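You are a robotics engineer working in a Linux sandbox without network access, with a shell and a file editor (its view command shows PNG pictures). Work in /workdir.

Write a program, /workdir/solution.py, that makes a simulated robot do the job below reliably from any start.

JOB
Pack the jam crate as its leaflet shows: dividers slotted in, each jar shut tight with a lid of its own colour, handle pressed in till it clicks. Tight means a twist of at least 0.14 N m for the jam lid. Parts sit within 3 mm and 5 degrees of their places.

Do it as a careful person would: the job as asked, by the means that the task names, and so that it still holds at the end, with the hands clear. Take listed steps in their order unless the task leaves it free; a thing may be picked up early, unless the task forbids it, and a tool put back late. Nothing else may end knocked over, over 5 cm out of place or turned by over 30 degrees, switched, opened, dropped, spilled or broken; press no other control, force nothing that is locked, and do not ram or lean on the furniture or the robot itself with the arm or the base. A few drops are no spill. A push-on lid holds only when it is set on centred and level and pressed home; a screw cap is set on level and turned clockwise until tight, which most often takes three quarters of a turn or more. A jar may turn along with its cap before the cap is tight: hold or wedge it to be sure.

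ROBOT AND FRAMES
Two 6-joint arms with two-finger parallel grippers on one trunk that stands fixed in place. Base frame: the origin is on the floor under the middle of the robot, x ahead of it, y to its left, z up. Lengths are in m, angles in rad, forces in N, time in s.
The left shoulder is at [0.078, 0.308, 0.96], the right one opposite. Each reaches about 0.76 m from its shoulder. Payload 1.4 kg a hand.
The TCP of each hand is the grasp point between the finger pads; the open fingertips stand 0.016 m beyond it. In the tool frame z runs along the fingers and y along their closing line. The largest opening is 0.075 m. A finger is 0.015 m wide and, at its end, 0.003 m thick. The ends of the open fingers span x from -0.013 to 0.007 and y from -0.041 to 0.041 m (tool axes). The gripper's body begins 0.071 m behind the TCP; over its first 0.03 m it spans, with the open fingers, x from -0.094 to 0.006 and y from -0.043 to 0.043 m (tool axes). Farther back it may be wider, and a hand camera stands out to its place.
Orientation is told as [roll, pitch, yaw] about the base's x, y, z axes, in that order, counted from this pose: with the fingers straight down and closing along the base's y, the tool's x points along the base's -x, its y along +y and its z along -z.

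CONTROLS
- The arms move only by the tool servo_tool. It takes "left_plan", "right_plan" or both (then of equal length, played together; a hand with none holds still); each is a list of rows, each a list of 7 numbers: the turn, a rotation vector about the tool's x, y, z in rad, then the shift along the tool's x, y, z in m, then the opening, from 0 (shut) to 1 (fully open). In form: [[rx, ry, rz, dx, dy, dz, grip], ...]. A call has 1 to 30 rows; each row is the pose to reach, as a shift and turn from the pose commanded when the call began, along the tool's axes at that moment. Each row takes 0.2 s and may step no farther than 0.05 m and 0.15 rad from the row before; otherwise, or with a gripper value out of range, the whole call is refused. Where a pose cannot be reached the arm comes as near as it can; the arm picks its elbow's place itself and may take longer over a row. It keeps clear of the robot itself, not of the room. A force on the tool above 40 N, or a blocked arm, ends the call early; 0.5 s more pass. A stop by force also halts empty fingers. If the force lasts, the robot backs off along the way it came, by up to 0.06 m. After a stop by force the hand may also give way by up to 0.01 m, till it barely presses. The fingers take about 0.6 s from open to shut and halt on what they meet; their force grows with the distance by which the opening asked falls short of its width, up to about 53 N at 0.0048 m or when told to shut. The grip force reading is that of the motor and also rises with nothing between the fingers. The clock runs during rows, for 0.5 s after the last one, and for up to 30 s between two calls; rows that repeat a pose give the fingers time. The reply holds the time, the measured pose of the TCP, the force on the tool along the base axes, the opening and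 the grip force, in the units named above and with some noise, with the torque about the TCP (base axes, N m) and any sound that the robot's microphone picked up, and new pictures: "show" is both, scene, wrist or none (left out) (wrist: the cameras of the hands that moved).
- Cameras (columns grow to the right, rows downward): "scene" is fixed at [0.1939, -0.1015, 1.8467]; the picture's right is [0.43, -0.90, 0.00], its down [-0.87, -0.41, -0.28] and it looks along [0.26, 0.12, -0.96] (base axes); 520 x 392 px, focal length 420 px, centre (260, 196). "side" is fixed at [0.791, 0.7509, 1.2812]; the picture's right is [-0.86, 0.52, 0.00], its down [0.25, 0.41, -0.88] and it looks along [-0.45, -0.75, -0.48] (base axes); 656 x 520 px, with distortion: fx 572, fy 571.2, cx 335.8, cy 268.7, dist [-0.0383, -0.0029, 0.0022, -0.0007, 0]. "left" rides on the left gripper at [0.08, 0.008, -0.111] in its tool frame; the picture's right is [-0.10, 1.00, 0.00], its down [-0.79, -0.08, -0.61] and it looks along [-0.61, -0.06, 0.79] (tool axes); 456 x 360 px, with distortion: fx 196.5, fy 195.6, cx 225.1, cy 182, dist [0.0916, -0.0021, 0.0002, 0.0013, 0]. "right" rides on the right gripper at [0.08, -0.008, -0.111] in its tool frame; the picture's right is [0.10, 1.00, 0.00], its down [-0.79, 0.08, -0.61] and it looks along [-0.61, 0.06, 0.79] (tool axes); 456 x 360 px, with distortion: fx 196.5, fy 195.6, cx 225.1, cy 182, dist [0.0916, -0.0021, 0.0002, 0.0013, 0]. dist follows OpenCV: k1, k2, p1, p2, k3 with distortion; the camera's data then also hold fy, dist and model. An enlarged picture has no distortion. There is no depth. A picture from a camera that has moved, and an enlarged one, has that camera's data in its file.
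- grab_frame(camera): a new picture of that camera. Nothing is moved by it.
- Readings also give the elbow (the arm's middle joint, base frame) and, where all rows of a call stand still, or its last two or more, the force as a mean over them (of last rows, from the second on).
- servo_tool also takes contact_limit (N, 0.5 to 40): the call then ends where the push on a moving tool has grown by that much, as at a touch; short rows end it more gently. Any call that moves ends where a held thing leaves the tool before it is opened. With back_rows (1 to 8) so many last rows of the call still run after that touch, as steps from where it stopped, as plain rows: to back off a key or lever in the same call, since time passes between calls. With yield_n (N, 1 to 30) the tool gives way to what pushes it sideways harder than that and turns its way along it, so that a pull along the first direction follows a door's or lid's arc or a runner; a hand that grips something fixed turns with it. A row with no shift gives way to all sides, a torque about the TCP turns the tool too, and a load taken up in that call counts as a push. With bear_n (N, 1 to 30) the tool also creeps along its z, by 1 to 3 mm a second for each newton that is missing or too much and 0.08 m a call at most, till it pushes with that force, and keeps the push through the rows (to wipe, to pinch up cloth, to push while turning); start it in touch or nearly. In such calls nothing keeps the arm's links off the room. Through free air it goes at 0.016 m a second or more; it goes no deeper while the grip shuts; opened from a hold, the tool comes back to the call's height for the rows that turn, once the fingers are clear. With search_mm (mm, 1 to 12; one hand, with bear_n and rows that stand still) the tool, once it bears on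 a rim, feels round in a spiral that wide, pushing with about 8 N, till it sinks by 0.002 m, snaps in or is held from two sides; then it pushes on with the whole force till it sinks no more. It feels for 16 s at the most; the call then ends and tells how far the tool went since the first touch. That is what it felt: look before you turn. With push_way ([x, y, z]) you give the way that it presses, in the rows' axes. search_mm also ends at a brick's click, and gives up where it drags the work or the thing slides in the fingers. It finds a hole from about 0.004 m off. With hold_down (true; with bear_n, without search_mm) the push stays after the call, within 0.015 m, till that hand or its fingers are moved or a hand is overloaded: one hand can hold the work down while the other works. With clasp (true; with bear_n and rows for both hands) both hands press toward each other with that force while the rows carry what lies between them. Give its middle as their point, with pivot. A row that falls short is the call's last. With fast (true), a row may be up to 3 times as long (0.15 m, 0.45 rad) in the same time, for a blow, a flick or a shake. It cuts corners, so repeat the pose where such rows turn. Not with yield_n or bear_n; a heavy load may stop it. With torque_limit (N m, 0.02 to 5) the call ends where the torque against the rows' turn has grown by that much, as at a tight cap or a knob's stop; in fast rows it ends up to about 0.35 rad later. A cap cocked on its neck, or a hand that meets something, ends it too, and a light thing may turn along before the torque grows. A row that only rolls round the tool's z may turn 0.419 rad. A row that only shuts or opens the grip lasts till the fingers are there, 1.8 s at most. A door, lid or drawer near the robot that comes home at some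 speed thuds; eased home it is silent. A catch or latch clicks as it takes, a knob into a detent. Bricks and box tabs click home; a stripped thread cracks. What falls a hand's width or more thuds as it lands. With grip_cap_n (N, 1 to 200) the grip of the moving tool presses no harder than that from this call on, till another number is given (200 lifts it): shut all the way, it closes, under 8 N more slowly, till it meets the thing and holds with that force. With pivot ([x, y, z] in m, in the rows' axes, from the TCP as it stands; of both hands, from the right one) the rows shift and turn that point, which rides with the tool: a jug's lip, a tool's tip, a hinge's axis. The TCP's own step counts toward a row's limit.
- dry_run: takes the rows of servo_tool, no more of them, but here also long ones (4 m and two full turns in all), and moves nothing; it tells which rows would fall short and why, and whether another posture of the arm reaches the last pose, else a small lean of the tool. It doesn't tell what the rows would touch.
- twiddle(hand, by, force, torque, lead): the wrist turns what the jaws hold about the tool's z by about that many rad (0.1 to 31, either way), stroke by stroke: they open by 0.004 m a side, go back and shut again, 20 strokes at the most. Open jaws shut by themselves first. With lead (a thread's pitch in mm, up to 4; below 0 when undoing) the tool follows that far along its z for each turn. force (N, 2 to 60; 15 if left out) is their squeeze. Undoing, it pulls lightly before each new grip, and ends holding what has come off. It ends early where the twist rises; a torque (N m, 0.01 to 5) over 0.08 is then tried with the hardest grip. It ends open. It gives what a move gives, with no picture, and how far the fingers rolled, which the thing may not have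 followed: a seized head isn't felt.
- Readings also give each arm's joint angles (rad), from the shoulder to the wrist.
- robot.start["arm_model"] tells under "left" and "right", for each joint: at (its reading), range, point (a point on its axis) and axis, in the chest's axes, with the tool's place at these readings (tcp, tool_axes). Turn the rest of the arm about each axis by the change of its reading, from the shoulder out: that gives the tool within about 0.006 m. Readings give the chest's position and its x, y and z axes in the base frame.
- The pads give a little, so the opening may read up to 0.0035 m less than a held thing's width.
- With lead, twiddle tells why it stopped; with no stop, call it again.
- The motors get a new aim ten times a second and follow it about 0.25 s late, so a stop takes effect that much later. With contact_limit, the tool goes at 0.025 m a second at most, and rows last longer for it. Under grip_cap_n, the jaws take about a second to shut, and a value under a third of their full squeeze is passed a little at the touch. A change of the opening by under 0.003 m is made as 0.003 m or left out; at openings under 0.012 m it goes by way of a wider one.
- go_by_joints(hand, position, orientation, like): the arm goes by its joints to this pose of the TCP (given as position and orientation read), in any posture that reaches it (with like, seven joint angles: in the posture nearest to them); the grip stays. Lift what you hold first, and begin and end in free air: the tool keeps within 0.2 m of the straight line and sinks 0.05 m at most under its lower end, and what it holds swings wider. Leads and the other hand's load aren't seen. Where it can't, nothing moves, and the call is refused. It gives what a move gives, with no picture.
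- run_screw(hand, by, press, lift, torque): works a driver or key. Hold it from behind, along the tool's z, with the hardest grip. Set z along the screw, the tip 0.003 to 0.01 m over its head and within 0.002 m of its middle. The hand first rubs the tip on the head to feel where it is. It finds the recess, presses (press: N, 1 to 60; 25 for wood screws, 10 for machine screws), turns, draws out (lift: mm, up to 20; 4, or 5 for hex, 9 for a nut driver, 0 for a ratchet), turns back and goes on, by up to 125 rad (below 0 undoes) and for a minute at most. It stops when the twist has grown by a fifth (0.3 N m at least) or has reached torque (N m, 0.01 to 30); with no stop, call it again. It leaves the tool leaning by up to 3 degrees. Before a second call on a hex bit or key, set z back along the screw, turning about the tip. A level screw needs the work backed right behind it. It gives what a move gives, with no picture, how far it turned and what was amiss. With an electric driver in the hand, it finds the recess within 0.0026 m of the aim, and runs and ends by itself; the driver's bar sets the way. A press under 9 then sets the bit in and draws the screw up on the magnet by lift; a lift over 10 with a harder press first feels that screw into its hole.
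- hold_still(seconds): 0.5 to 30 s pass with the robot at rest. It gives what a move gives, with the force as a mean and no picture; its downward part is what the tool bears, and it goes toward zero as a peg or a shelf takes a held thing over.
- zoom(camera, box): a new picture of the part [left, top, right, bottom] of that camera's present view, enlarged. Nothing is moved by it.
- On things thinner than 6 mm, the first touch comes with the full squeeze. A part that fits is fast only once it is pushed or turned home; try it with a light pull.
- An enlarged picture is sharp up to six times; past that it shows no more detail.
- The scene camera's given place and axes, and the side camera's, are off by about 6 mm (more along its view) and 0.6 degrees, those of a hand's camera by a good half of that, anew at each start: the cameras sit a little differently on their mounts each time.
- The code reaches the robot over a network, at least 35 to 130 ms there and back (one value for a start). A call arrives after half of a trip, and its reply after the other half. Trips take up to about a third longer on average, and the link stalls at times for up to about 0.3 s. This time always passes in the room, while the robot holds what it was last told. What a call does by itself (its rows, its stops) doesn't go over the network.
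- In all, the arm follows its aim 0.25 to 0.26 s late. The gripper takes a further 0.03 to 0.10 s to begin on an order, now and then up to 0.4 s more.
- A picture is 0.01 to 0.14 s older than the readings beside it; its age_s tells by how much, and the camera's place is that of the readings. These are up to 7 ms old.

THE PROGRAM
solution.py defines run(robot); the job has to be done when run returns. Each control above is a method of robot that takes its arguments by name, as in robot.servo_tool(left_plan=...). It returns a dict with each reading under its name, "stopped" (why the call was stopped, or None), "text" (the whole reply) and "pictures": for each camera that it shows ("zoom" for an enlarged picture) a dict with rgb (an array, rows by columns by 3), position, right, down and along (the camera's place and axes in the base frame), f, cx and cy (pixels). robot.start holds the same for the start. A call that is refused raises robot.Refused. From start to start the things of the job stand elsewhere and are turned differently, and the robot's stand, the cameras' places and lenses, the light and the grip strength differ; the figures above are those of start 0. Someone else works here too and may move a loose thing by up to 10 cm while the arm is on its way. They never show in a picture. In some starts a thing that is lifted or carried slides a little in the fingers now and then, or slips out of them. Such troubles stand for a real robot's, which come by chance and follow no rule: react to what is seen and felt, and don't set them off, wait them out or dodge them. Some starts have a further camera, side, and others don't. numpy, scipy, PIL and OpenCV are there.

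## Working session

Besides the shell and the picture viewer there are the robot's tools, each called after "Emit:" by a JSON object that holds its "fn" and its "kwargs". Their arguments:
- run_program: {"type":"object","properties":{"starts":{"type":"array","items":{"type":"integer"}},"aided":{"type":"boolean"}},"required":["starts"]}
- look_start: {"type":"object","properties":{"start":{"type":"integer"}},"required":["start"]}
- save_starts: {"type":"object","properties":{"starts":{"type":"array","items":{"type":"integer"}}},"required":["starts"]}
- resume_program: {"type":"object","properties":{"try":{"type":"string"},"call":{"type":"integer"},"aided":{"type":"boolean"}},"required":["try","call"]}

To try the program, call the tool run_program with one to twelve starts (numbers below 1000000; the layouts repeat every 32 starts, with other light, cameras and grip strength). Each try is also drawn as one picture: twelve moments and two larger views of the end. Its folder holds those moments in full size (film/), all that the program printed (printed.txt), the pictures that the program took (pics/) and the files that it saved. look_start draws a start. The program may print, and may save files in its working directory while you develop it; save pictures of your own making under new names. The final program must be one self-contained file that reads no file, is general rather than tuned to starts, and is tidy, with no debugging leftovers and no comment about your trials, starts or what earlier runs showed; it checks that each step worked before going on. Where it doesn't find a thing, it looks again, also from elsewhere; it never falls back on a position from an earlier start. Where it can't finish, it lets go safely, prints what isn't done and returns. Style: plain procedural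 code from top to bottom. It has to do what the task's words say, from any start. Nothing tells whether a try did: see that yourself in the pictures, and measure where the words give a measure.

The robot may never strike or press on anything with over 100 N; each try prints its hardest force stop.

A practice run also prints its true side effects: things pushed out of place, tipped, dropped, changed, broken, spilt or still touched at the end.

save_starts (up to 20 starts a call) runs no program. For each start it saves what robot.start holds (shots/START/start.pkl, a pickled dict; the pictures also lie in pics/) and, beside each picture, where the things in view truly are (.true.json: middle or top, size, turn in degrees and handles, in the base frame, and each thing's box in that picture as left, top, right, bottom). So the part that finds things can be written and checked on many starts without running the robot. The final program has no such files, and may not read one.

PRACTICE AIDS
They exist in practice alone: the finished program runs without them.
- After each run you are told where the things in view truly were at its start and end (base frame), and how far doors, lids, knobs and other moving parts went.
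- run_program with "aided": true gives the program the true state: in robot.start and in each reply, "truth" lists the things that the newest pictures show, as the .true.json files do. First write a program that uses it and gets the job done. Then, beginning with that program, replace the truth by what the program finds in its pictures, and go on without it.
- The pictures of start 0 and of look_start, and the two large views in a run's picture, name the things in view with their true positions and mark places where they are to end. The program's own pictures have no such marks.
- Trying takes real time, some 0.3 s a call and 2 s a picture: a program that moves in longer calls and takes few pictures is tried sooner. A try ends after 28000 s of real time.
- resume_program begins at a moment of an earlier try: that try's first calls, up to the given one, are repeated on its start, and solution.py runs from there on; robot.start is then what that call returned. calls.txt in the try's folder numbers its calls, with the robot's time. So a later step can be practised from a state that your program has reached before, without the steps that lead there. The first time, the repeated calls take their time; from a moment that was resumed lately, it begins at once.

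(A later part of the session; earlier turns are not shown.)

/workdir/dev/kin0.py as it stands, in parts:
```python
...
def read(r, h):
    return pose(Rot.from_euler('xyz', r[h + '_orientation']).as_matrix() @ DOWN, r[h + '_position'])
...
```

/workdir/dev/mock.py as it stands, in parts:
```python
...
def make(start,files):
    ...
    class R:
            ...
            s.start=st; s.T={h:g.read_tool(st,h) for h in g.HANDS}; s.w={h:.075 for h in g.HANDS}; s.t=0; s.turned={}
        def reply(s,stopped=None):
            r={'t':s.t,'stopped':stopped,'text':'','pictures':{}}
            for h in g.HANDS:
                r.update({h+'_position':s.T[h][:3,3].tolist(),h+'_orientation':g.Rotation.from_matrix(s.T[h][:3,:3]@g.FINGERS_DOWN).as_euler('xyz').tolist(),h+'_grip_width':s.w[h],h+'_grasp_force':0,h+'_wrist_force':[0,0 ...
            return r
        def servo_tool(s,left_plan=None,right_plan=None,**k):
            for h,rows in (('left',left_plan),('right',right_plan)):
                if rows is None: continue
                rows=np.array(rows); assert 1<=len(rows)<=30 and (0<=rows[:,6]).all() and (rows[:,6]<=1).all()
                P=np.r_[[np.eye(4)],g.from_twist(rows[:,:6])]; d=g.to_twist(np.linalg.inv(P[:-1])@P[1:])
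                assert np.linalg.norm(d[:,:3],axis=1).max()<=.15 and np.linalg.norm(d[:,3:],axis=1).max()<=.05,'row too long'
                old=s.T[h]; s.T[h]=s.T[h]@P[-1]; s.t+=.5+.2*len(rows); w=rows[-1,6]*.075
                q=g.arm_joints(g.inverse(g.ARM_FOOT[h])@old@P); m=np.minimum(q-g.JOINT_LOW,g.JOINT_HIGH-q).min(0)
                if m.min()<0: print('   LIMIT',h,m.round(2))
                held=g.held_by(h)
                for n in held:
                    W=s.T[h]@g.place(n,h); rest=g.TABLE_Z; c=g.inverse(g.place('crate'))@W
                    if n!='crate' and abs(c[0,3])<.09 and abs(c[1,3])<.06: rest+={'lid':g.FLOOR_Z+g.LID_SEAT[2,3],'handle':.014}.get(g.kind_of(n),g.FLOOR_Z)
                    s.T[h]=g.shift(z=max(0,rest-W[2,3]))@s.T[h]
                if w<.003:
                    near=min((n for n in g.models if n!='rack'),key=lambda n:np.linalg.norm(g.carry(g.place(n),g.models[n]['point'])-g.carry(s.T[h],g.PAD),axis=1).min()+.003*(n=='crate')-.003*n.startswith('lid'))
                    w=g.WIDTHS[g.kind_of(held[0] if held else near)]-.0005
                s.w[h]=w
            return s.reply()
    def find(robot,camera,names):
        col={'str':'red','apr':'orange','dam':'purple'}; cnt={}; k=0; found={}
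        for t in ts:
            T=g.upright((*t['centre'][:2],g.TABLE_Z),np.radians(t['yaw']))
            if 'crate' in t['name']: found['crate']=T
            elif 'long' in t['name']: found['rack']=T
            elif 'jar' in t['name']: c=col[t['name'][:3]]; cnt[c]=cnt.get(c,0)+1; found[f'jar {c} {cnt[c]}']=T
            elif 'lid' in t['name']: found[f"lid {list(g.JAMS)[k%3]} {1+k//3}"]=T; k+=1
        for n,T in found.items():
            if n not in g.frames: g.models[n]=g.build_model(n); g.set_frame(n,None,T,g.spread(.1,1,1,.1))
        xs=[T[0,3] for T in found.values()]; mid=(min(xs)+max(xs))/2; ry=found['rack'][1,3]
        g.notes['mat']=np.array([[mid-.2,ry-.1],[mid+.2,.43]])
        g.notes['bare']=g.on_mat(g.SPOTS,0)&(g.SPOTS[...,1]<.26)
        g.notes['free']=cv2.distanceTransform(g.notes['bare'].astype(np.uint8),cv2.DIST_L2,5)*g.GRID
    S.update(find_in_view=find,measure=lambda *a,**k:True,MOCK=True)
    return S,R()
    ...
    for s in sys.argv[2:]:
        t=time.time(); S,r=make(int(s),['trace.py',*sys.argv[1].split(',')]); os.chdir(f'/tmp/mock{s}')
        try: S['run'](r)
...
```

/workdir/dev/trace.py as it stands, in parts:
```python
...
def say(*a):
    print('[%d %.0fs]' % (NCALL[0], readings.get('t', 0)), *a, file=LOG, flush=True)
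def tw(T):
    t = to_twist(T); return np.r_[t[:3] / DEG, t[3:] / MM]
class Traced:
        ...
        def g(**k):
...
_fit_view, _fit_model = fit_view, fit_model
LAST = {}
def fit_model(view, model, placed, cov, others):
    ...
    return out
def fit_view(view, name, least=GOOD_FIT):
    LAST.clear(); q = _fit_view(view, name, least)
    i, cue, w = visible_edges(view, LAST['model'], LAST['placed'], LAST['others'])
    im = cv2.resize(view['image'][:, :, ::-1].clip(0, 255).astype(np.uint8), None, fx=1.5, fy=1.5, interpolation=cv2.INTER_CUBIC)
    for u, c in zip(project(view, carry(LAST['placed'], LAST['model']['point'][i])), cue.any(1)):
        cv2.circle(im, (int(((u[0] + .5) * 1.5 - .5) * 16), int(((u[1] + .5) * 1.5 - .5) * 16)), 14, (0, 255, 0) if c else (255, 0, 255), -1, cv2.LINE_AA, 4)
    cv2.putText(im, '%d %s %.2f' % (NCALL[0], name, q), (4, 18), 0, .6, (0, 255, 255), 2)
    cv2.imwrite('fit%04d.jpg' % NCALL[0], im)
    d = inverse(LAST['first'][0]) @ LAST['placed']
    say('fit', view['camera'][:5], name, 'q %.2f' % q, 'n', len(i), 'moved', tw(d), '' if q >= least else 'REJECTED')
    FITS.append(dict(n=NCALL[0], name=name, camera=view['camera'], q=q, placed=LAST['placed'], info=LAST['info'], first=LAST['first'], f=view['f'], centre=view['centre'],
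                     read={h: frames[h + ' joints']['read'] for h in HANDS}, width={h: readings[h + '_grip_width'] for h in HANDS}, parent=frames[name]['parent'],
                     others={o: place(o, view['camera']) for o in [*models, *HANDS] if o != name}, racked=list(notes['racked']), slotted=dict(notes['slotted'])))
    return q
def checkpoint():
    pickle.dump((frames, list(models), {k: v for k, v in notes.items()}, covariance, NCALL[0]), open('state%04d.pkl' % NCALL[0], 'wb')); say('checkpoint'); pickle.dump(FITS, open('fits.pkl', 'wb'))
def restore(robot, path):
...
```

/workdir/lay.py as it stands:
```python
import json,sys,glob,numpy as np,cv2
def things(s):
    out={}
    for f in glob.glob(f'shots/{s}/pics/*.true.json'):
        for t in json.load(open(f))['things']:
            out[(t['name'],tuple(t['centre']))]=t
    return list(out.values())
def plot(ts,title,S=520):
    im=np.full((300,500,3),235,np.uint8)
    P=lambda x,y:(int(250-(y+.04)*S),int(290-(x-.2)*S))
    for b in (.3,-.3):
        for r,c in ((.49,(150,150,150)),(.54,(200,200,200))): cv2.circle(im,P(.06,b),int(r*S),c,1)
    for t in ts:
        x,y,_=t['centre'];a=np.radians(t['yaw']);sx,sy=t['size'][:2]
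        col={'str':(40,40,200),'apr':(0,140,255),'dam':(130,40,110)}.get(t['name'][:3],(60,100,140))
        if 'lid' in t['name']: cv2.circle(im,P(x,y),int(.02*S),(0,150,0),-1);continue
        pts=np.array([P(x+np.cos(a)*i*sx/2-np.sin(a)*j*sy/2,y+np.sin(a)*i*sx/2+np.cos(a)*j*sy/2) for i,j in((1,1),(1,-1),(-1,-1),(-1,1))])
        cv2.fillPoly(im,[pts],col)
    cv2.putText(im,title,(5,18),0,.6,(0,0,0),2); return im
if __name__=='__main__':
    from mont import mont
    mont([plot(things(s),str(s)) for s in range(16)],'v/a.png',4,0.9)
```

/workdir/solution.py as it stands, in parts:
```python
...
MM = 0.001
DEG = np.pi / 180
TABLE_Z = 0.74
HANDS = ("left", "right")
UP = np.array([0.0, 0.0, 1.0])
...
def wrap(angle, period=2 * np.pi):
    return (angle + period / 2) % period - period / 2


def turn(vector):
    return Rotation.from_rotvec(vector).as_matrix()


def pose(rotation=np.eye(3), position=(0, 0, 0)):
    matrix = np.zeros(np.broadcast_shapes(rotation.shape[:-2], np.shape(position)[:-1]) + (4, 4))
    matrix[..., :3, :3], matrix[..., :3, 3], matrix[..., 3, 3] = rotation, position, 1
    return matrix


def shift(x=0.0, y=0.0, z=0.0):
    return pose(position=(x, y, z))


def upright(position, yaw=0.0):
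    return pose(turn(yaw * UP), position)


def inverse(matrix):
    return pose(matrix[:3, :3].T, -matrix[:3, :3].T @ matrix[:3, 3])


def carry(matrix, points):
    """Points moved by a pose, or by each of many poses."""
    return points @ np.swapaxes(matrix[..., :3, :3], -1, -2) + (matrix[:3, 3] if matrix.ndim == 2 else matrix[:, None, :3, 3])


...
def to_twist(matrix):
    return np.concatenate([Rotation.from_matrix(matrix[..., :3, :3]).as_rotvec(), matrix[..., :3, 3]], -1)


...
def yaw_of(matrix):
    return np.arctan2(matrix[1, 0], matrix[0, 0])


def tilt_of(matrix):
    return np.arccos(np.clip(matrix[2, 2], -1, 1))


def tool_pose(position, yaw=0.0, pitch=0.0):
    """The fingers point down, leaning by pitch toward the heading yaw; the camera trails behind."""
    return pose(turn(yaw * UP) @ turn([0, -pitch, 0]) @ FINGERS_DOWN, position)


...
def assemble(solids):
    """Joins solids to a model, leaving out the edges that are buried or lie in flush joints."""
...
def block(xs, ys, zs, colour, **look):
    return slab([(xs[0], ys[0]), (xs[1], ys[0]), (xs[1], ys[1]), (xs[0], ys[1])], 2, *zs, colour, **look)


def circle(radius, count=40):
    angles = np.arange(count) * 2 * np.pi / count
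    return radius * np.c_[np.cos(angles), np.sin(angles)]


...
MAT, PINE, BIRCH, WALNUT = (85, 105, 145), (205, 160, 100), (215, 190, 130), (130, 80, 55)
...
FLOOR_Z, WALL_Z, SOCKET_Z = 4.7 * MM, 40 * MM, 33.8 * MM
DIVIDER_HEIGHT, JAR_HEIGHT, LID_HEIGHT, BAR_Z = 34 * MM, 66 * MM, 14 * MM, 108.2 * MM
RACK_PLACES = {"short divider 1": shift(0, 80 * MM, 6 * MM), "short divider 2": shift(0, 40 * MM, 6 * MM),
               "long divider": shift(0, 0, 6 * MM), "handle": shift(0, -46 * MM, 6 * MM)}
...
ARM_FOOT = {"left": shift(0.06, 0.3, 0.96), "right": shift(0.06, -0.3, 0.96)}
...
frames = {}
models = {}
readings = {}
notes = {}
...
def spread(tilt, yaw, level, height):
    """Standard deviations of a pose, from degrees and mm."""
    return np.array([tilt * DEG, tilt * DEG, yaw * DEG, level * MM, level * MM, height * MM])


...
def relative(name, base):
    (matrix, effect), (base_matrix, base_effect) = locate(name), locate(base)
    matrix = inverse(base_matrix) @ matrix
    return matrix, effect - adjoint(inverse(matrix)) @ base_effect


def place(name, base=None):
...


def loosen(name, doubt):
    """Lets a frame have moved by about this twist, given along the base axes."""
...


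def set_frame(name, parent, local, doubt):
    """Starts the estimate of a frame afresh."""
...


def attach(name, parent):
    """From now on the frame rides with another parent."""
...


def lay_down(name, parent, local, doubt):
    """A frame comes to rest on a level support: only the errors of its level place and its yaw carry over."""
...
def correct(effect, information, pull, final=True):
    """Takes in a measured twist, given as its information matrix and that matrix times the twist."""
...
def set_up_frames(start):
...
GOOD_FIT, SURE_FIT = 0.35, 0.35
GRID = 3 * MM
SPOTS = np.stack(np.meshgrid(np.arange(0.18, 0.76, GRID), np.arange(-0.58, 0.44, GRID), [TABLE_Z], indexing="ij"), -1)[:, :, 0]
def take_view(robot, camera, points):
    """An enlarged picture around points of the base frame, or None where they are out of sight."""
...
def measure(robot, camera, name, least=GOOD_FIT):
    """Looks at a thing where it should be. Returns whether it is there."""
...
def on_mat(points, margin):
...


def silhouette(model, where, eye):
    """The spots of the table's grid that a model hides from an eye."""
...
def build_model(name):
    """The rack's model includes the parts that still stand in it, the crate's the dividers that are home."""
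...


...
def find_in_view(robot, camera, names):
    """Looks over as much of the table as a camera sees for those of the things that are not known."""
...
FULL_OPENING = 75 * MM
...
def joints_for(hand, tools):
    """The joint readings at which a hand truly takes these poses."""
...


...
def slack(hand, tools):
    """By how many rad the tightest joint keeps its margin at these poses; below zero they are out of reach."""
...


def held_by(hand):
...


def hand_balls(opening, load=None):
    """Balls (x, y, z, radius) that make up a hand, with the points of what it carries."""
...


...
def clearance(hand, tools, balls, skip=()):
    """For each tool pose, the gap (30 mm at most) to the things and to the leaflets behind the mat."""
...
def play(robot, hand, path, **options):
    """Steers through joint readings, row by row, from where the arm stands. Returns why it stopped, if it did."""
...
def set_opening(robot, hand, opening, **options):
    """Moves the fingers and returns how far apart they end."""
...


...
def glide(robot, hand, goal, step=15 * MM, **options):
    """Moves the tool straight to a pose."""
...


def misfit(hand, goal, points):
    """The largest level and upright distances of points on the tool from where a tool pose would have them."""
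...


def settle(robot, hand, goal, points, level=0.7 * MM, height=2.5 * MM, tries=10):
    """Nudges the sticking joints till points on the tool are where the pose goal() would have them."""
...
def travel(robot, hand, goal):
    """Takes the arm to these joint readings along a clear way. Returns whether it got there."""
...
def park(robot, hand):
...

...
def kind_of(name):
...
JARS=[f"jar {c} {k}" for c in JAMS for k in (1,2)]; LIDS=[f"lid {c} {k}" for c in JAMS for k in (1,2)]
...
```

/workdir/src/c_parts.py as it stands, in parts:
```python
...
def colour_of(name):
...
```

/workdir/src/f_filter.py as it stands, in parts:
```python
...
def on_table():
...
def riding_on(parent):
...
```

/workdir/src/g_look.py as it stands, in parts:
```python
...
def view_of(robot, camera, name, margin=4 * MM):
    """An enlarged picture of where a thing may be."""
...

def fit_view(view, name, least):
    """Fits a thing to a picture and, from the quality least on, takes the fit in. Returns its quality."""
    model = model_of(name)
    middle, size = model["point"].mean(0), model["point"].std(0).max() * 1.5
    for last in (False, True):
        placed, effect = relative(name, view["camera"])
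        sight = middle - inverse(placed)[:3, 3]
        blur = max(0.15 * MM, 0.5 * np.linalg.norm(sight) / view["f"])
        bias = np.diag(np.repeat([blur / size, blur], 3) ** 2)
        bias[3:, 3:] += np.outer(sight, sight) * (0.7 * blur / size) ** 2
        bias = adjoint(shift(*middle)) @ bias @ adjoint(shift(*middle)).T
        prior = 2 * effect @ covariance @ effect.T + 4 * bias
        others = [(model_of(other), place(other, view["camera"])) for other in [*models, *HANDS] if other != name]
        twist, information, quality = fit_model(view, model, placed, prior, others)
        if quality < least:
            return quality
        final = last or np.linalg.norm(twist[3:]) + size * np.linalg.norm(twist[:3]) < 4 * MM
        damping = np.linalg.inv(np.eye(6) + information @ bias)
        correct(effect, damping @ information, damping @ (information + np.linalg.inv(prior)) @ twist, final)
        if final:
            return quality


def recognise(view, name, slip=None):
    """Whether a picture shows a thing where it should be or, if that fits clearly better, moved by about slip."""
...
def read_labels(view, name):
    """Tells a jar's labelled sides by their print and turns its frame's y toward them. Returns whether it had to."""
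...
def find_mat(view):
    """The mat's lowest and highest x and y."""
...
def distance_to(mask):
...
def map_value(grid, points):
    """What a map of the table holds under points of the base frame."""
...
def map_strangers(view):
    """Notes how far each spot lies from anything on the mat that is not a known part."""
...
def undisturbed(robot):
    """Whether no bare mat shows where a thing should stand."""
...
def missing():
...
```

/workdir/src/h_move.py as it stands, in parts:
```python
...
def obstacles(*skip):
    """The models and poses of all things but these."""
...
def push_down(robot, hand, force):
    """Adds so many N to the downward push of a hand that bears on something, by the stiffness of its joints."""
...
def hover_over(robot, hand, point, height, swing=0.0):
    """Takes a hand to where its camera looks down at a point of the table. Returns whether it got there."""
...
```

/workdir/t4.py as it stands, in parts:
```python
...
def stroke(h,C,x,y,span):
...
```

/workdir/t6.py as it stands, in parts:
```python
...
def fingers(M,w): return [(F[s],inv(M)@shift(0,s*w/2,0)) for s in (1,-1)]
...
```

```bash
cd /workdir && cat > src/i_plan.py <<'EOF'
# ---------------------------------------------------------------- choosing a hand and a grasp
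# A task names a part, the thing it is to go onto (None: the table), its possible poses there and, as entry,
# how high over them it first meets that thing. A plan adds a hand, a grasp and their cost.

PAD = np.array([-1, 0, 9]) * MM
TIP_CORNERS = np.array([(5.1, 0, 16), (-7.3, 0, 16)]) * MM
PITCHES = np.arange(0, 46, 5) * DEG
HEADINGS = np.arange(0, 360, 7.5) * DEG
WIDTHS = {"short": 4 * MM, "long": 4 * MM, "jar": 34 * MM, "lid": 39.7 * MM, "handle": 13.8 * MM, "crate": 7 * MM}
LIFTS = {"short": 50 * MM, "long": 50 * MM, "jar": 50 * MM, "lid": 35 * MM, "handle": 35 * MM, "crate": 25 * MM}
RADII = {"jar": 32 * MM, "lid": 20 * MM}
STROKE_STEPS = 10


def pinch(x, y, lowest, yaw, pitch, roll):
    """The tool pose whose pads lie over a point, with the fingertips reaching down to the height lowest."""
    tool = pose(turn([roll, 0, 0])) @ tool_pose((0, 0, 0), yaw, pitch)
    pad = carry(tool, PAD)
    return shift(x - pad[0], y - pad[1], lowest - carry(tool, TIP_CORNERS)[:, 2].min()) @ tool


@functools.cache
def grasps_of(kind):
    """Tool poses in the frame of an upright part, each with a cost; the pitch changes fastest."""
    if kind in ("jar", "lid"):
        ways = [(0, 0, 53.5 if kind == "jar" else 1.5, yaw, 0, 0) for yaw in HEADINGS]
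    elif kind == "crate":
        ways = [(x, y, 22, yaw, 0, abs(x) / 57) for x in (-57, 0, 57) for y in (-59, 59) for yaw in (0, np.pi)]
        ways += [(x, y, 22, yaw, 0, 1) for x in (-87.1, 87.1) for y in (-35, 35) for yaw in (np.pi / 2, -np.pi / 2)]
    elif kind == "long":
        ways = [(x, 0, lowest, yaw, roll, abs(x) / 20 + abs(roll) / 4 + lowest / 20) for x in (0, -12, 12, -45, 45)
                for lowest in (19, 23) for yaw in (0, np.pi) for roll in (0, -3, 3, -5, 5)]
    else:
        places, lowest = ((-13, 13), 15) if kind == "short" else ((0, -25, 25), BAR_Z / MM - 11)
        ways = [(x, 0, lowest, yaw, 0, abs(x) / 15) for x in places for yaw in (0, np.pi)]
    options = [(pinch(x * MM, y * MM, lowest * MM, yaw, pitch, roll * DEG), cost + ((pitch - 10 * DEG) / (12 * DEG)) ** 2)
               for x, y, lowest, yaw, roll, cost in ways for pitch in PITCHES]
    return tuple(np.array(column) for column in zip(*options))


def ratings(hand, kind, tools, things):
    """What each of these tool poses round a part costs in reach and clearance; infinite where it won't do."""
    room = np.minimum(slack(hand, tools), slack(hand, shift(z=LIFTS[kind]) @ tools))
    gaps = np.full(len(tools), -np.inf)
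    if (room > -0.1).any():
        gaps[room > -0.1] = clearance(tools[room > -0.1], hand_balls(WIDTHS[kind] + 14 * MM), things) / MM
    costs = 12 * (0.2 - room).clip(0) + 150 * (-room).clip(0) + 0.5 * (7 - gaps).clip(0) + 6 * (1.5 - gaps).clip(0)
    return np.where(gaps > -2, costs, np.inf)


def taking(hand, name, more=()):
    """What each grasp of a part costs where the part is."""
    grasps, costs = grasps_of(kind_of(name))
    return costs + ratings(hand, kind_of(name), place(name) @ grasps, obstacles(name) + list(more))


def finishing(hand, task, grasps):
    """What each grasp (column) costs at each home (row); with a lid on a jar the hand must also turn a whole stroke."""
    name, base = task["name"], task["base"]
    tools = (place(base) @ task["homes"][:, None] @ grasps).reshape(-1, 4, 4)
    costs = ratings(hand, kind_of(name), tools, obstacles(name, base) if base in JARS else obstacles(name))
    costs = costs.reshape(-1, len(grasps)) + np.reshape(task["extras"], (-1, 1))
    if base in JARS:
        costs = costs + 0.3 * joints_for(hand, tools)[:, 5].reshape(costs.shape) ** 2
        costs = np.max([np.roll(costs, step, 0) for step in range(STROKE_STEPS + 1)], axis=0)
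    return costs


def onward(hand, task):
    """What each grasp costs at its best home; a lid can be turned any way, so only the pitch counts there."""
    grasps = grasps_of(kind_of(task["name"]))[0]
    if task["base"] in JARS:
        return np.tile(finishing(hand, task, grasps[:len(PITCHES)]).min(0), len(HEADINGS))
    return finishing(hand, task, grasps).min(0)


def new_task(name, base, homes, entry=0.0, extras=0.0):
    return {"name": name, "base": base, "homes": np.array(homes), "entry": entry, "extras": extras}


def new_plan(task, hand, costs):
    return {"task": task, "hand": hand, "cost": costs.min(), "grasp": grasps_of(kind_of(task["name"]))[0][costs.argmin()]}


def cheapest(plans):
    return min((plan for plan in plans if plan and np.isfinite(plan["cost"])), key=lambda plan: plan["cost"], default=None)


def plan_direct(task):
    return cheapest(new_plan(task, hand, taking(hand, task["name"]) + onward(hand, task)) for hand in HANDS)


# ---------------------------------------------------------------- making room and bringing things within reach

CELL_X, CELL_Y = {"red": -57 * MM, "orange": 0.0, "purple": 57 * MM}, 28.7 * MM
PACKED_CRATE = assemble([block((-91, 91), (-63, 63), (0, 40), PINE), block((-82, 82), (-54, 54), (40, 75), PINE)])


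def ground_plan(name, *poses):
    """The spots of the table that a thing covers at these poses and between them."""
    corners = np.concatenate([carry(where, models[name]["corners"]) for where in poses])
    return silhouette([{"corners": corners}], np.eye(4), 1000 * UP)


def radial(hand, points):
    return np.linalg.norm(points[..., :2] - ARM_FOOT[hand][:2, 3], axis=-1)


def free_spots(name, crate_goal):
    """A few places with room for a jar or lid: within reach of both hands, or of one at least."""
    taken = [ground_plan(other, place(other)) for other in on_table() if other != name]
    taken += [notes["room"] == 0] + ([ground_plan("crate", place("crate"), crate_goal)] if "crate" in models else [])
    radius = RADII[kind_of(name)]
    room = (distance_to(np.any(taken, axis=0)) - radius) / MM
    base = np.where((room > 10) & on_mat(SPOTS, radius + 12 * MM), ((30 - room) / 10).clip(0) ** 2, np.inf)
    base += 4 * np.linalg.norm(SPOTS[..., :2] - place(name)[:2, 3], axis=2)
    left, right = (((radial(hand, SPOTS) - 0.46) / 0.04).clip(0) ** 2 for hand in HANDS)
    spots = []
    for scores in (base + left + right, base + right, base + left):
        for _ in range(3):
            for spot in spots:
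                scores[np.linalg.norm(SPOTS - spot, axis=2) < 30 * MM] = np.inf
            if np.isfinite(scores.min()):
                spots.append(SPOTS.reshape(-1, 3)[scores.argmin()])
    return spots


def plan_relay(name, crate_goal, task=None):
    """The best way to set a jar or lid down on a free spot, from which its task can go on."""
    kind = kind_of(name)
    grasps, costs = grasps_of(kind)
    takes = {hand: taking(hand, name) for hand in HANDS}
    later = {hand: costs + (onward(hand, task) if task else 2 * (hand == "left")) for hand in HANDS}
    things, plans = obstacles(name) + [(PACKED_CRATE, crate_goal)], []
    for spot in free_spots(name, crate_goal):
        there = {hand: ratings(hand, kind, shift(*spot) @ grasps, things) for hand in HANDS}
        for index, yaw in enumerate(HEADINGS):
            turned = {hand: np.roll(there[hand], -index * len(PITCHES)) for hand in HANDS}
            rest = min((turned[hand] + later[hand]).min() for hand in HANDS) + 5 + 4 * notes["moved"].count(name)
            relay = new_task(name, None, [upright(spot, yaw)])
            plans += [new_plan(relay, hand, takes[hand] + turned[hand] + rest) for hand in HANDS]
    return cheapest(plans)


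def remoteness(where):
    """What it costs to work at the crate in this pose: the right hand brings the handle, either hand the rest."""
    cells = carry(where, np.array([(x, y, 0) for x in CELL_X.values() for y in (-CELL_Y, CELL_Y)]))
    farthest = np.minimum(radial("left", cells), radial("right", cells)).max()
    return ((np.array([radial("right", where[:3, 3]) - 0.48, farthest - 0.51]) / 0.02).clip(0) ** 2).sum()


def choose_crate_goal():
    """Where the crate had best stand, and the jars and lids that are in its way there."""
    now = place("crate")
    fixed = distance_to((notes["room"] == 0) | (ground_plan("rack", place("rack")) > 0))
    least = min(15 * MM, fixed[ground_plan("crate", now) > 0].min() - GRID)
    loose = [name for name in on_table() if kind_of(name) in RADII]
    centres = np.array([place(name)[:3, 3] for name in loose]).reshape(-1, 3)
    needs = np.array([RADII[kind_of(name)] + 12 * MM for name in loose])
    needs = np.minimum(needs, map_value(distance_to(ground_plan("crate", now)), centres) - GRID)
    best = remoteness(now) - 2.5 - 2 * notes["moved"].count("crate"), now, []
    for step in itertools.product(np.arange(-0.22, 0.001, 0.01), np.arange(-0.12, 0.061, 0.01)):
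        goal = shift(*step) @ now
        cost = remoteness(goal) + 5 * np.linalg.norm(step)
        if cost < best[0] and (carry(goal, models["crate"]["corners"])[:, :2] > notes["mat"][0] + 15 * MM).all():
            swept = ground_plan("crate", now, goal)
            in_way = [name for name, near in zip(loose, map_value(distance_to(swept), centres) < needs) if near]
            if fixed[swept > 0].min() >= least and cost + 1.2 * len(in_way) < best[0]:
                best = cost + 1.2 * len(in_way), goal, in_way
    return best[1:]


def stranded(name):
    """Whether a jar or lid can be taken much better now than once the crate is full."""
    later = min(taking(hand, name, [(PACKED_CRATE, place("crate"))]).min() for hand in HANDS)
    return later > 6 and later > 3 + min(taking(hand, name).min() for hand in HANDS)


def plan_preparation():
    """While the crate holds no jar: draws it within easy reach, and fetches out what it would shut in."""
    goal, in_way = choose_crate_goal()
    if in_way:
        return cheapest(plan_relay(name, goal) for name in in_way)
    if np.linalg.norm(goal - place("crate")) > MM:
        return plan_direct(new_task("crate", None, [goal]))
    return cheapest(plan_relay(name, goal) for name in on_table()
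                    if kind_of(name) in RADII and notes["moved"].count(name) < 2 and stranded(name))
EOF
cat > src/j_handle.py <<'EOF'
# ---------------------------------------------------------------- picking up and setting down

WIGGLE = np.r_[circle(1.3 * MM, 6), circle(2.6 * MM, 8)]
SLIDE, NUDGE = spread(3, 3, 3, 3), spread(0.05, 3, 4, 0.05)
LID_SEAT = shift(z=56 * MM)
TIGHT_TWIST = 0.36


def height_over(name, base, home):
    return place(name, base)[2, 3] - home[2, 3]


def holding_at(hand, name, base, home, height, aside=(0, 0)):
    """The tool pose that holds a part this high over its home in the frame of base."""
    return place(base) @ shift(*aside, height) @ home @ inverse(place(name, hand))


def holds_something(hand):
    return readings[hand + "_grip_width"] > 1.5 * MM and notes[hand + " opening"] == 0


def rise(robot, hand, height):
    return glide(robot, hand, shift(z=height) @ place(hand), 8 * MM)


def note_pinch(hand, name):
    """Takes in that the middle plane of a pinched part, or its axis, lies midway between the pads."""
    placed, effect = relative(name, hand)
    kind, (x, _, z) = kind_of(name), carry(inverse(placed), PAD)
    if kind in ("short", "long"):
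        points = np.array([(x + dx * MM, 0, z + dz * MM) for dx in (-12, 12) for dz in (-6, 6)])
    elif kind == "handle":
        points = np.array([(x + dx * MM, 0, BAR_Z) for dx in (-12, 12)])
    else:
        points = np.array([(0, 0, z + dz * MM) for dz in (-6, 6)])
    rows = np.c_[np.cross(points, placed[1, :3]), np.tile(placed[1, :3], (len(points), 1))] / (0.3 * MM)
    correct(effect, rows.T @ rows, -rows.T @ carry(placed, points)[:, 1] / (0.3 * MM))


def shut_on(robot, hand, name):
    """Shuts the fingers. Returns whether they met the part's width; from then on it rides with the hand."""
    kind = kind_of(name)
    width = set_opening(robot, hand, 0)
    say("width", width)  #DEV
    if not -2.5 * MM < width - WIDTHS[kind] < 1.5 * MM:
        set_opening(robot, hand, min(FULL_OPENING, max(width, WIDTHS[kind]) + 12 * MM))
        return False
    attach(name, hand)
    if kind != "crate":
        loosen(name, spread(1, 1.5, 1.2, 0.5))
        note_pinch(hand, name)
    return True


def grip(robot, hand, name, grasp):
    """Takes hold of a part with this grasp, looking at it on the way. Returns whether that worked."""
    kind = kind_of(name)
    notes[hand + " opening"] = WIDTHS[kind] + 18 * MM

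    def over(height):
        return shift(z=height) @ place(name) @ grasp

    if not travel(robot, hand, joints_for(hand, over(LIFTS[kind] + 5 * MM))) or not undisturbed(robot):
        return False
    if frames[name]["parent"] is not None and not measure(robot, hand, frames[name]["parent"], NUDGE):
        return False
    view = view_of(robot, hand, name, 8 * MM)
    if not recognise(view, name, NUDGE) or kind == "jar" and notes["labels"][name] < 0.6 and read_labels(view, name):
        return False
    if glide(robot, hand, over(22 * MM)) or not measure(robot, hand, name):
        return False
    settle(robot, hand, lambda: over(20 * MM), PAD[None], level=1.2 * MM, height=4 * MM)
    glide(robot, hand, over(0), 6 * MM)
    settle(robot, hand, lambda: over(0), PAD[None], level=1.0 * MM, height=1.3 * MM, tries=4)
    measure(robot, hand, name)
    say("before close", tw(inverse(over(0)) @ place(hand)))  #DEV
    return max(misfit(hand, over(0), PAD[None])) < 4 * MM and shut_on(robot, hand, name)


def lift(robot, hand, name):
    """Lifts a gripped part a little. Returns whether it hangs in the hand."""
    measure(robot, hand, name)
    rise(robot, hand, 25 * MM)
    loosen(name, spread(0.7, 0.5, 0.3, 0.3))
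    return holds_something(hand) and measure(robot, hand, name, SLIDE)


def line_up(robot, hand, name, base, home, entry):
    """Brings the held part to just above the height entry. Returns whether the part and its goal are in sight."""
    corners, seen = models[name]["corners"], "crate" if base in JARS else base
    feet = corners[corners[:, 2] < corners[:, 2].min() + MM]
    loosen(name, spread(0.5, 0.3, 0.3, 0.3))
    if not (holds_something(hand) and measure(robot, hand, name, SLIDE) and measure(robot, hand, seen, NUDGE)):
        return False
    if base in JARS:
        measure(robot, hand, base)
    glide(robot, hand, holding_at(hand, name, base, home, entry + 6 * MM), 8 * MM)
    measure(robot, hand, seen)
    measure(robot, hand, name, SLIDE)
    settle(robot, hand, lambda: holding_at(hand, name, base, home, entry + 4 * MM), carry(place(name, hand), feet))
    say("settled", tw(inverse(home) @ place(name, base)))  #DEV
    return holds_something(hand)


def lower(robot, hand, name, base, home, floor, asides=()):
    """Lowers the held part in short steps to the height floor over its home. Returns whether it got there.

    Where it meets something, it keeps a light push and tries these level offsets.
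    """
    lag, aside, asides = 0.0, (0, 0), iter(asides)
    while height_over(name, base, home) > floor:
        height, step = height_over(name, base, home), 3 * MM
        if lag > 7 * MM:
            step, aside = 0.0, next(asides, None)
        if aside is None or glide(robot, hand, holding_at(hand, name, base, home, height - step, aside)):
            return False
        lag += step - height + height_over(name, base, home)
        say("lower", tw(inverse(home) @ place(name, base)), "lag %.1f" % (lag / MM), readings[hand + "_wrist_force"])  #DEV
    return True


def let_go(robot, hand, name, base, home):
    """Opens the hand, leaves the part standing upright at the height of its home, and backs off."""
    set_opening(robot, hand, WIDTHS[kind_of(name)] + 12 * MM)
    now = place(name, base)
    lay_down(name, base, upright((*now[:2, 3], home[2, 3]), yaw_of(now)),
             spread(0.1, 1.5, 1.5, 0.1) if base is None else spread(1, 1, 1, 1))
    loosen(hand, spread(0.2, 0.2, 0.7, 1))
    rise(robot, hand, 30 * MM)


def set_down(robot, hand, name, home):
    """Sets the held part on the table. Returns whether it is seen standing there."""
    glide(robot, hand, holding_at(hand, name, None, home, 7 * MM), 8 * MM)
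    lower(robot, hand, name, None, home, -12 * MM)
    if not holds_something(hand):
        return False
    let_go(robot, hand, name, None, home)
    notes["moved"].append(name)
    return measure(robot, hand, name, NUDGE)


def draw_crate(robot, hand, home):
    """Slides the gripped crate to another place, hardly lifting it."""
    rise(robot, hand, 6 * MM)
    if glide(robot, hand, holding_at(hand, "crate", None, home, 4 * MM), 6 * MM):
        return False
    return set_down(robot, hand, "crate", home)


# ---------------------------------------------------------------- the last stretch: sliding in, screwing on, pressing home

def slide_home(robot, hand, name, base, home):
    """Slides a part that has entered down to its seat. Returns whether it got there."""
    rise(robot, hand, -height_over(name, base, home) - 5 * MM)
    push = 2 if kind_of(name) == "jar" else 6
    push_down(robot, hand, push)
    say("down", tw(inverse(home) @ place(name, base)), readings[hand + "_wrist_force"])  #DEV
    seated = height_over(name, base, home) < 4 * MM
    push_down(robot, hand, -push)
    return seated


def press_home(robot, hand, name, base, home):
    """Presses the handle harder and harder till it clicks. Returns whether it did."""
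    lower(robot, hand, name, base, home, -4 * MM)
    push, clicked = 0, False
    while push < 40 and not clicked:
        if push_down(robot, hand, 2):
            return False
        push, clicked = push + 2, any(sound in readings["text"].partition("heard:")[2] for sound in ("snap", "click"))
        say("press", push, tw(inverse(home) @ place(name, base)), readings[hand + "_wrist_force"])  #DEV
    push_down(robot, hand, -push)
    return clicked


def swivel(robot, hand, name, angle, climb=0.0):
    """Turns the hand about the upright axis of a lid."""
    axis = place(name)[:3, 3]
    shares = np.linspace(0, 1, 2 + int(abs(angle) / 0.11))[1:]
    tools = [upright(axis + climb * min(1, 3 * share) * UP, angle * share) @ shift(*-axis) @ place(hand) for share in shares]
    return play(robot, hand, joints_for(hand, np.array(tools)))


def screw_home(robot, hand, name, jar, home):
    """Turns a lid clockwise, stroke by stroke, till it is tight; the cell keeps the jar from turning with it."""
    grasp, turned = inverse(place(name, hand)), 0.0
    lower(robot, hand, name, jar, home, -6 * MM)
    if height_over(name, jar, home) > 6 * MM:
        return False
    while turned < 4 * np.pi:
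        for _ in range(STROKE_STEPS):
            if swivel(robot, hand, name, -HEADINGS[1], -0.06 * MM) or not holds_something(hand):
                return False
            turned += HEADINGS[1]
            say("turn %.0f" % (turned / DEG), tw(LID_SEAT @ inverse(LID_SEAT) @ place(name, jar))[3:], readings[hand + "_wrist_force"], "%.2f" % readings[hand + "_wrist_torque"][2])  #DEV
            if readings[hand + "_wrist_torque"][2] > TIGHT_TWIST:
                swivel(robot, hand, name, 3 * DEG)
                return True
        set_opening(robot, hand, WIDTHS["lid"] + 10 * MM)
        set_frame(name, jar, shift(z=height_over(name, jar, home)) @ home, spread(0.5, 0, 0.3, 1))
        swivel(robot, hand, name, wrap(yaw_of(place(name) @ grasp @ inverse(place(hand)))), 5 * MM)
        measure(robot, hand, name)
        settle(robot, hand, lambda: place(name) @ grasp, PAD[None], level=1 * MM, height=1.3 * MM, tries=5)
        if not shut_on(robot, hand, name):
            return False
        rise(robot, hand, -5 * MM)
    return False


def sits_right(robot, hand, name, base, home):
    """Looks at a part that has been let go. Returns whether it is not seen to be out of its place."""
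    measure(robot, hand, "crate" if base in JARS else base, NUDGE)
    measure(robot, hand, name)
    error = inverse(home) @ place(name, base)
    say("LEFT AT", name, tw(error))  #DEV
    askew = tilt_of(error) if base in JARS else np.linalg.norm(to_twist(error)[:3])
    return askew < 5 * DEG and np.abs(error[:3, 3]).max() < 3 * MM


def deliver(robot, hand, task):
    """Brings the held part to the home of its task that suits the grasp best. Returns whether it sits there."""
    name, base, entry = task["name"], task["base"], task["entry"]
    costs = finishing(hand, task, inverse(place(name, hand))[None])[:, 0]
    home = task["homes"][costs.argmin()]
    say("deliver", name, base, "%.1f" % costs.min())  #DEV
    if np.isinf(costs.min()) or not travel(robot, hand, joints_for(hand, holding_at(hand, name, base, home, entry + 20 * MM))):
        return False
    if base is None:
        measure(robot, hand, name, SLIDE)
        return set_down(robot, hand, name, home)
    finish = screw_home if base in JARS else press_home if (name, base) == ("handle", "crate") else slide_home
    for attempt in range(3):
        if attempt and name == "handle":
            measure(robot, "scene", base)
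            measure(robot, "scene", name)
        if not line_up(robot, hand, name, base, home, entry):
            return False
        if lower(robot, hand, name, base, home, entry - 5 * MM, WIGGLE) and finish(robot, hand, name, base, home):
            let_go(robot, hand, name, base, home)
            return sits_right(robot, hand, name, base, home)
        if not holds_something(hand):
            return False
        rise(robot, hand, entry + 22 * MM - height_over(name, base, home))
    return False
EOF
cat > src/k_job.py <<'EOF'
# ---------------------------------------------------------------- the job

GROOVES = {"short divider 1": (-28.5 * MM, np.pi / 2), "short divider 2": (28.5 * MM, np.pi / 2), "long divider": (0, 0)}
PARTS = [*GROOVES, *JARS, *LIDS, "handle"]
HANDLE_SEAT = 12 * MM
MOST_SETBACKS = 14


def look_over(robot):
    """Makes sure of where the things on the table are, and searches for missing ones, if need be with the hands' cameras."""
    for hand in HANDS:
        if not riding_on(hand):
            park(robot, hand)
    for name in on_table():
        if name == "crate":
            notes["purple_end"] = place(name)[:3, 0]
        if not measure(robot, "scene", name, NUDGE):
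            say("LOST", name)  #DEV
            del models[name]
    view = take_view(robot, "scene")
    notes.setdefault("mat", find_mat(view))
    find_in_view(robot, view)
    map_strangers(view)
    for hand, y in (("right", -0.25), ("right", -0.05), ("left", 0.05), ("left", 0.25)):
        point = np.array([notes["mat"][:, 0].mean(), y, TABLE_Z])
        if missing() and not any(map(riding_on, HANDS)) and hover_over(robot, hand, point, 0.22):
            say("MISSING", missing())  #DEV
            find_in_view(robot, take_view(robot, hand, SPOTS[::8, ::8].reshape(-1, 3)))
            map_strangers(view)


def calibrate(robot, hand):
    """Learns where a hand's camera sits from the fingers, and where the hand truly is from the crate."""
    for swing in (0, 0.7, -0.7):
        if hover_over(robot, hand, place("crate")[:3, 3], 0.15, swing):
            for opening in (30 * MM, FULL_OPENING) if swing == 0 else ():
                set_opening(robot, hand, opening)
                measure(robot, hand, hand)
            measure(robot, hand, "crate")


def unrack(name):
    """From now on a part that stands in the rack counts as a thing of its own."""
    if name in notes["racked"]:
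        notes["racked"].remove(name)
        models["rack"], models[name] = build_model("rack"), build_model(name)
        set_frame(name, "rack", RACK_PLACES[name], np.array([0.7 * DEG, 0.1 * DEG, 0.3 * DEG, 1 * MM, 0.3 * MM, 0.1 * MM]))


def jar_task(name):
    """A jar goes to its colour's far cell first, with its labels toward the crate's long sides if it possibly can."""
    twins = [other for other in notes["done"] if other in JARS and colour_of(other) == colour_of(name)]
    row = -np.sign(place(twins[0], "crate")[1, 3]) if twins else np.copysign(1, place("crate")[0, 1])
    homes = [upright((CELL_X[colour_of(name)], row * CELL_Y, FLOOR_Z), quarter * np.pi / 2) for quarter in range(4)]
    return new_task(name, "crate", homes, 35 * MM, (0, 30, 0, 30))


def open_tasks():
    """The tasks that are left of the first step of the leaflet that isn't done."""
    left = [name for name in PARTS if name not in notes["done"]]
    if left[0] in RACK_PLACES:
        unrack(left[0])
        x, yaw = GROOVES.get(left[0], (0, 0))
        seat, rim = (FLOOR_Z, WALL_Z) if left[0] in GROOVES else (HANDLE_SEAT, SOCKET_Z)
        tasks = [new_task(left[0], "crate", [upright((x, 0, seat), yaw + half) for half in (0, np.pi)], rim - seat)]
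    elif left[0] in JARS:
        tasks = [jar_task(name) for name in left if name in JARS]
    else:
        bare = [jar for jar in JARS if not set(riding_on(jar)) & set(notes["done"])]
        tasks = [new_task(name, jar, [LID_SEAT @ upright((0, 0, 0), yaw) for yaw in HEADINGS], JAR_HEIGHT - LID_SEAT[2, 3])
                 for name in left if name in LIDS for jar in bare if colour_of(jar) == colour_of(name)]
    return [task for task in tasks if task["name"] in models]


def next_plan():
    """The next thing to do: a preparation, a task of the leaflet, or a relay that brings its part within reach."""
    if "crate" not in models or "rack" not in models:
        return None
    tasks = open_tasks()
    plan = None if riding_on("crate") else plan_preparation()
    plan = plan or cheapest(map(plan_direct, tasks))
    if plan is None or plan["cost"] > 7 and plan["task"]["base"] is not None and plan["task"]["name"] != "crate":
        loose = [task for task in tasks if kind_of(task["name"]) in RADII]
        plan = cheapest([plan] + [plan_relay(task["name"], place("crate"), task) for task in loose])
    return plan


def carry_out(robot, plan):
    """Carries out a plan and ticks its part off where it has reached its place. Returns whether all went well."""
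    task, hand, name = plan["task"], plan["hand"], plan["task"]["name"]
    checkpoint()  #DEV
    say("PLAN", name, "->", task["base"], hand, "cost %.1f" % plan["cost"], "pitch %.0f" % (180 - tilt_of(plan["grasp"]) / DEG), task["homes"][0][:2, 3] / MM)  #DEV
    if not grip(robot, hand, name, plan["grasp"]):
        return False
    if name == "crate":
        return draw_crate(robot, hand, task["homes"][0])
    if not (lift(robot, hand, name) and deliver(robot, hand, task)):
        return False
    if task["base"] is not None:
        notes["done"].append(name)
    if name in GROOVES:
        notes["slotted"][name] = min(task["homes"], key=lambda home: np.abs(home - place(name, "crate")).sum())
        models["crate"] = build_model("crate")
        del models[name]
    return True


def put_back(robot, hand, name):
    """Frees a hand: what came from the rack goes back there, anything else onto a spot that is seen to be bare."""
    if name in RACK_PLACES:
        if "rack" in models:
            deliver(robot, hand, new_task(name, "rack", [RACK_PLACES[name] @ upright((0, 0, 0), yaw) for yaw in (0, np.pi)], 11 * MM))
    elif name == "crate":
        set_down(robot, hand, name, upright((*place(name)[:2, 3], TABLE_Z), yaw_of(place(name))))
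    else:
        map_strangers(take_view(robot, "scene"))
        homes = [upright(spot, yaw) for spot in free_spots(name, place("crate")) for yaw in HEADINGS[::2]]
        if homes:
            deliver(robot, hand, new_task(name, None, homes))


def recover(robot):
    """After a setback: empties the hands and takes a fresh look at everything."""
    for hand in HANDS:
        for name in riding_on(hand):
            if holds_something(hand):
                put_back(robot, hand, name)
        for name in riding_on(hand):
            if not holds_something(hand):
                say("DROPPED", name)  #DEV
                del models[name]
    look_over(robot)


def pack(robot):
    look_over(robot)
    for hand in HANDS if "crate" in models else ():
        calibrate(robot, hand)
    setbacks = 0
    while len(notes["done"]) < len(PARTS) and setbacks < MOST_SETBACKS:
        plan = None if any(map(riding_on, HANDS)) else next_plan()
        if plan is None or not carry_out(robot, plan):
            setbacks += 1
            say("SETBACK", setbacks, plan is None)  #DEV
            recover(robot)


def run(robot):
    robot = Traced(robot)  #DEV
    set_up_frames(robot.start)
    pack(robot)
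    for hand in HANDS:
        park(robot, hand)
    checkpoint()  #DEV
    left = [name for name in PARTS if name not in notes["done"]]
    print("Not done: " + ", ".join(left) if left else "The crate is packed.")
EOF
cat > build.py <<'EOF'
import glob,sys,re
def core(): return '\n\n\n'.join(open(f).read().strip('\n') for f in sorted(glob.glob('/workdir/src/*.py')))+'\n'
if __name__=='__main__':
    s=core()
    if sys.argv[1:]==['--final']: s=''.join(l for l in s.splitlines(True) if '#DEV' not in l)
    else:
        for f in sys.argv[1:]: s+='\n\n'+open('/workdir/dev/'+f).read()
    open('/workdir/solution.py','w').write(s); compile(s,'solution.py','exec'); print(len(s.splitlines()),'lines')
EOF
python3 - <<'EOF'
def sub(f,a,b):
    s=open(f).read(); assert s.count(a)==1,(f,a,s.count(a)); open(f,'w').write(s.replace(a,b))
f='/workdir/dev/trace.py'
sub(f,'def fit_view(view, name, least=GOOD_FIT):\n    LAST.clear(); q = _fit_view(view, name, least)\n',
 'def fit_view(view, name, least):\n    LAST.clear(); q = _fit_view(view, name, least)\n    if least == np.inf or (q < least and DRY.get("n") == NCALL[0] and not DRY.get("wide")):\n        DRY.update(n=NCALL[0], wide=least != np.inf, q=q); return q\n')
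sub(f,'LAST = {}','LAST = {}; DRY = {}')
sub(f,"'' if q >= least else 'REJECTED')","'other %.2f' % DRY['q'] if DRY.get('n') == NCALL[0] else '', '' if q >= least else 'REJECTED')")
sub(f,"; pickle.dump(FITS, open('fits.pkl', 'wb'))","; pickle.dump(FITS, open('fits.pkl', 'wb')) if len(notes['done']) in (9, 16) else 0")
sub(f,"im)\n    d =","im, [cv2.IMWRITE_JPEG_QUALITY, 80])\n    d =")
f='/workdir/dev/mock.py'
sub(f,'held=g.held_by(h)','held=g.riding_on(h)')
sub(f,"def reply(s,stopped=None):\n            r={'t':s.t,'stopped':stopped,'text':'',","def reply(s,stopped=None):\n            s.n=getattr(s,'n',0)+1\n            r={'t':s.t,'stopped':stopped,'text':'heard: snap' if s.n%7==0 and g.riding_on('right')==['handle'] else '',")
sub(f,"h+'_wrist_torque':[0,0,0]","h+'_wrist_torque':[0,0,.5*(s.n%37==0)]")
sub(f,"'handle':.014","'handle':.012")
sub(f,"if n!='crate' and abs(c[0,3])<.09","if n in g.RACK_PLACES: rest+=.006*(abs(c[0,3])>.09 or abs(c[1,3])>.06)\n                    if n!='crate' and abs(c[0,3])<.09")
sub(f,"def find(robot,camera,names):","def find(robot,view):")
sub(f,"        g.notes['bare']=g.on_mat(g.SPOTS,0)&(g.SPOTS[...,1]<.26)\n        g.notes['free']=cv2.distanceTransform(g.notes['bare'].astype(np.uint8),cv2.DIST_L2,5)*g.GRID\n",
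 "        g.notes['room']=g.distance_to(g.on_mat(g.SPOTS,0)&(g.SPOTS[...,1]>ry+.585)); g.notes['labels'].update({n:2 for n in g.JARS})\n")
sub(f,"mid=(min(xs)+max(xs))/2;","mid=found['rack'][0,3]-.052;")
sub(f,"[[mid-.2,ry-.1],[mid+.2,.43]]","[[mid-.188,ry-.11],[mid+.188,.43]]")
sub(f,"S.update(find_in_view=find,measure=lambda *a,**k:True,MOCK=True)","no=lambda *a,**k:True\n    S.update(find_in_view=find,measure=no,recognise=no,view_of=no,take_view=no,undisturbed=no,find_mat=no,map_strangers=no,MOCK=True)")
sub(f,"['trace.py',*sys.argv[1].split(',')]","['trace.py',*[f for f in sys.argv[1].split(',') if f!='-']]")
EOF
python3 dev/mock.py - 4 && grep -E "PLAN|SETB|deliver" /tmp/mock4/trace.txt | cut -c1-150
```

```text
The crate is packed.
start 4 sim 609 s real 91 s
[13 37s] PLAN lid red 2 -> None right cost 7.8 pitch 30 [258. -37.]
[18 44s] deliver lid red 2 None 0.0
[27 56s] PLAN short divider 1 -> crate right cost 1.9 pitch 10 [-28.5   0. ]
[32 63s] deliver short divider 1 crate 0.0
[43 76s] PLAN short divider 2 -> crate right cost 1.9 pitch 10 [28.5  0. ]
[48 82s] deliver short divider 2 crate 0.0
[59 94s] PLAN long divider -> crate right cost 3.1 pitch 7 [0. 0.]
[64 101s] deliver long divider crate 0.0
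[75 114s] PLAN jar orange 1 -> crate right cost 0.0 pitch 10 [ 0.  28.7]
[80 121s] deliver jar orange 1 crate 0.0
[91 134s] PLAN jar red 1 -> crate right cost 4.1 pitch 20 [-57.   28.7]
[96 144s] deliver jar red 1 crate 3.4
[107 156s] PLAN jar red 2 -> crate left cost 6.6 pitch 20 [-57.  -28.7]
[113 171s] deliver jar red 2 crate 5.9
[124 184s] PLAN jar orange 2 -> crate left cost 7.4 pitch 20 [  0.  -28.7]
[129 194s] deliver jar orange 2 crate 6.8
[140 208s] PLAN jar purple 1 -> None left cost 9.0 pitch 10 [360.  50.]
[145 214s] deliver jar purple 1 None 0.0
[154 225s] PLAN jar purple 1 -> crate right cost 4.0 pitch 10 [57.  28.7]
[160 240s] deliver jar purple 1 crate 4.0
[171 253s] PLAN jar purple 2 -> None left cost 11.6 pitch 10 [354.  59.]
[177 266s] deliver jar purple 2 None 0.0
[186 276s] PLAN jar purple 2 -> crate right cost 6.6 pitch 20 [ 57.  -28.7]
[192 290s] deliver jar purple 2 crate 5.9
[203 303s] PLAN lid purple 2 -> jar purple 1 right cost 7.9 pitch 15 [0. 0.]
[208 314s] deliver lid purple 2 jar purple 1 7.7
[225 331s] PLAN lid orange 2 -> jar orange 1 right cost 7.9 pitch 15 [0. 0.]
[230 340s] deliver lid orange 2 jar orange 1 7.8
[262 373s] PLAN lid red 1 -> jar red 2 left cost 7.9 pitch 15 [0. 0.]
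[268 387s] deliver lid red 1 jar red 2 7.8
[293 411s] SETBACK 1 False
[294 417s] PLAN lid red 2 -> jar red 1 right cost 8.0 pitch 15 [0. 0.]
[299 427s] deliver lid red 2 jar red 1 7.8
[336 462s] PLAN lid orange 1 -> jar orange 2 right cost 8.9 pitch 15 [0. 0.]
[341 471s] deliver lid orange 1 jar orange 2 8.0
[373 503s] PLAN lid purple 1 -> jar purple 2 right cost 14.7 pitch 25 [0. 0.]
[378 510s] deliver lid purple 1 jar purple 2 8.5
[410 540s] PLAN lid red 1 -> jar red 2 right cost 16.0 pitch 10 [0. 0.]
[415 547s] deliver lid red 1 jar red 2 8.0
[447 577s] PLAN handle -> crate right cost 0.0 pitch 10 [0. 0.]
[452 585s] deliver handle crate 0.0
```

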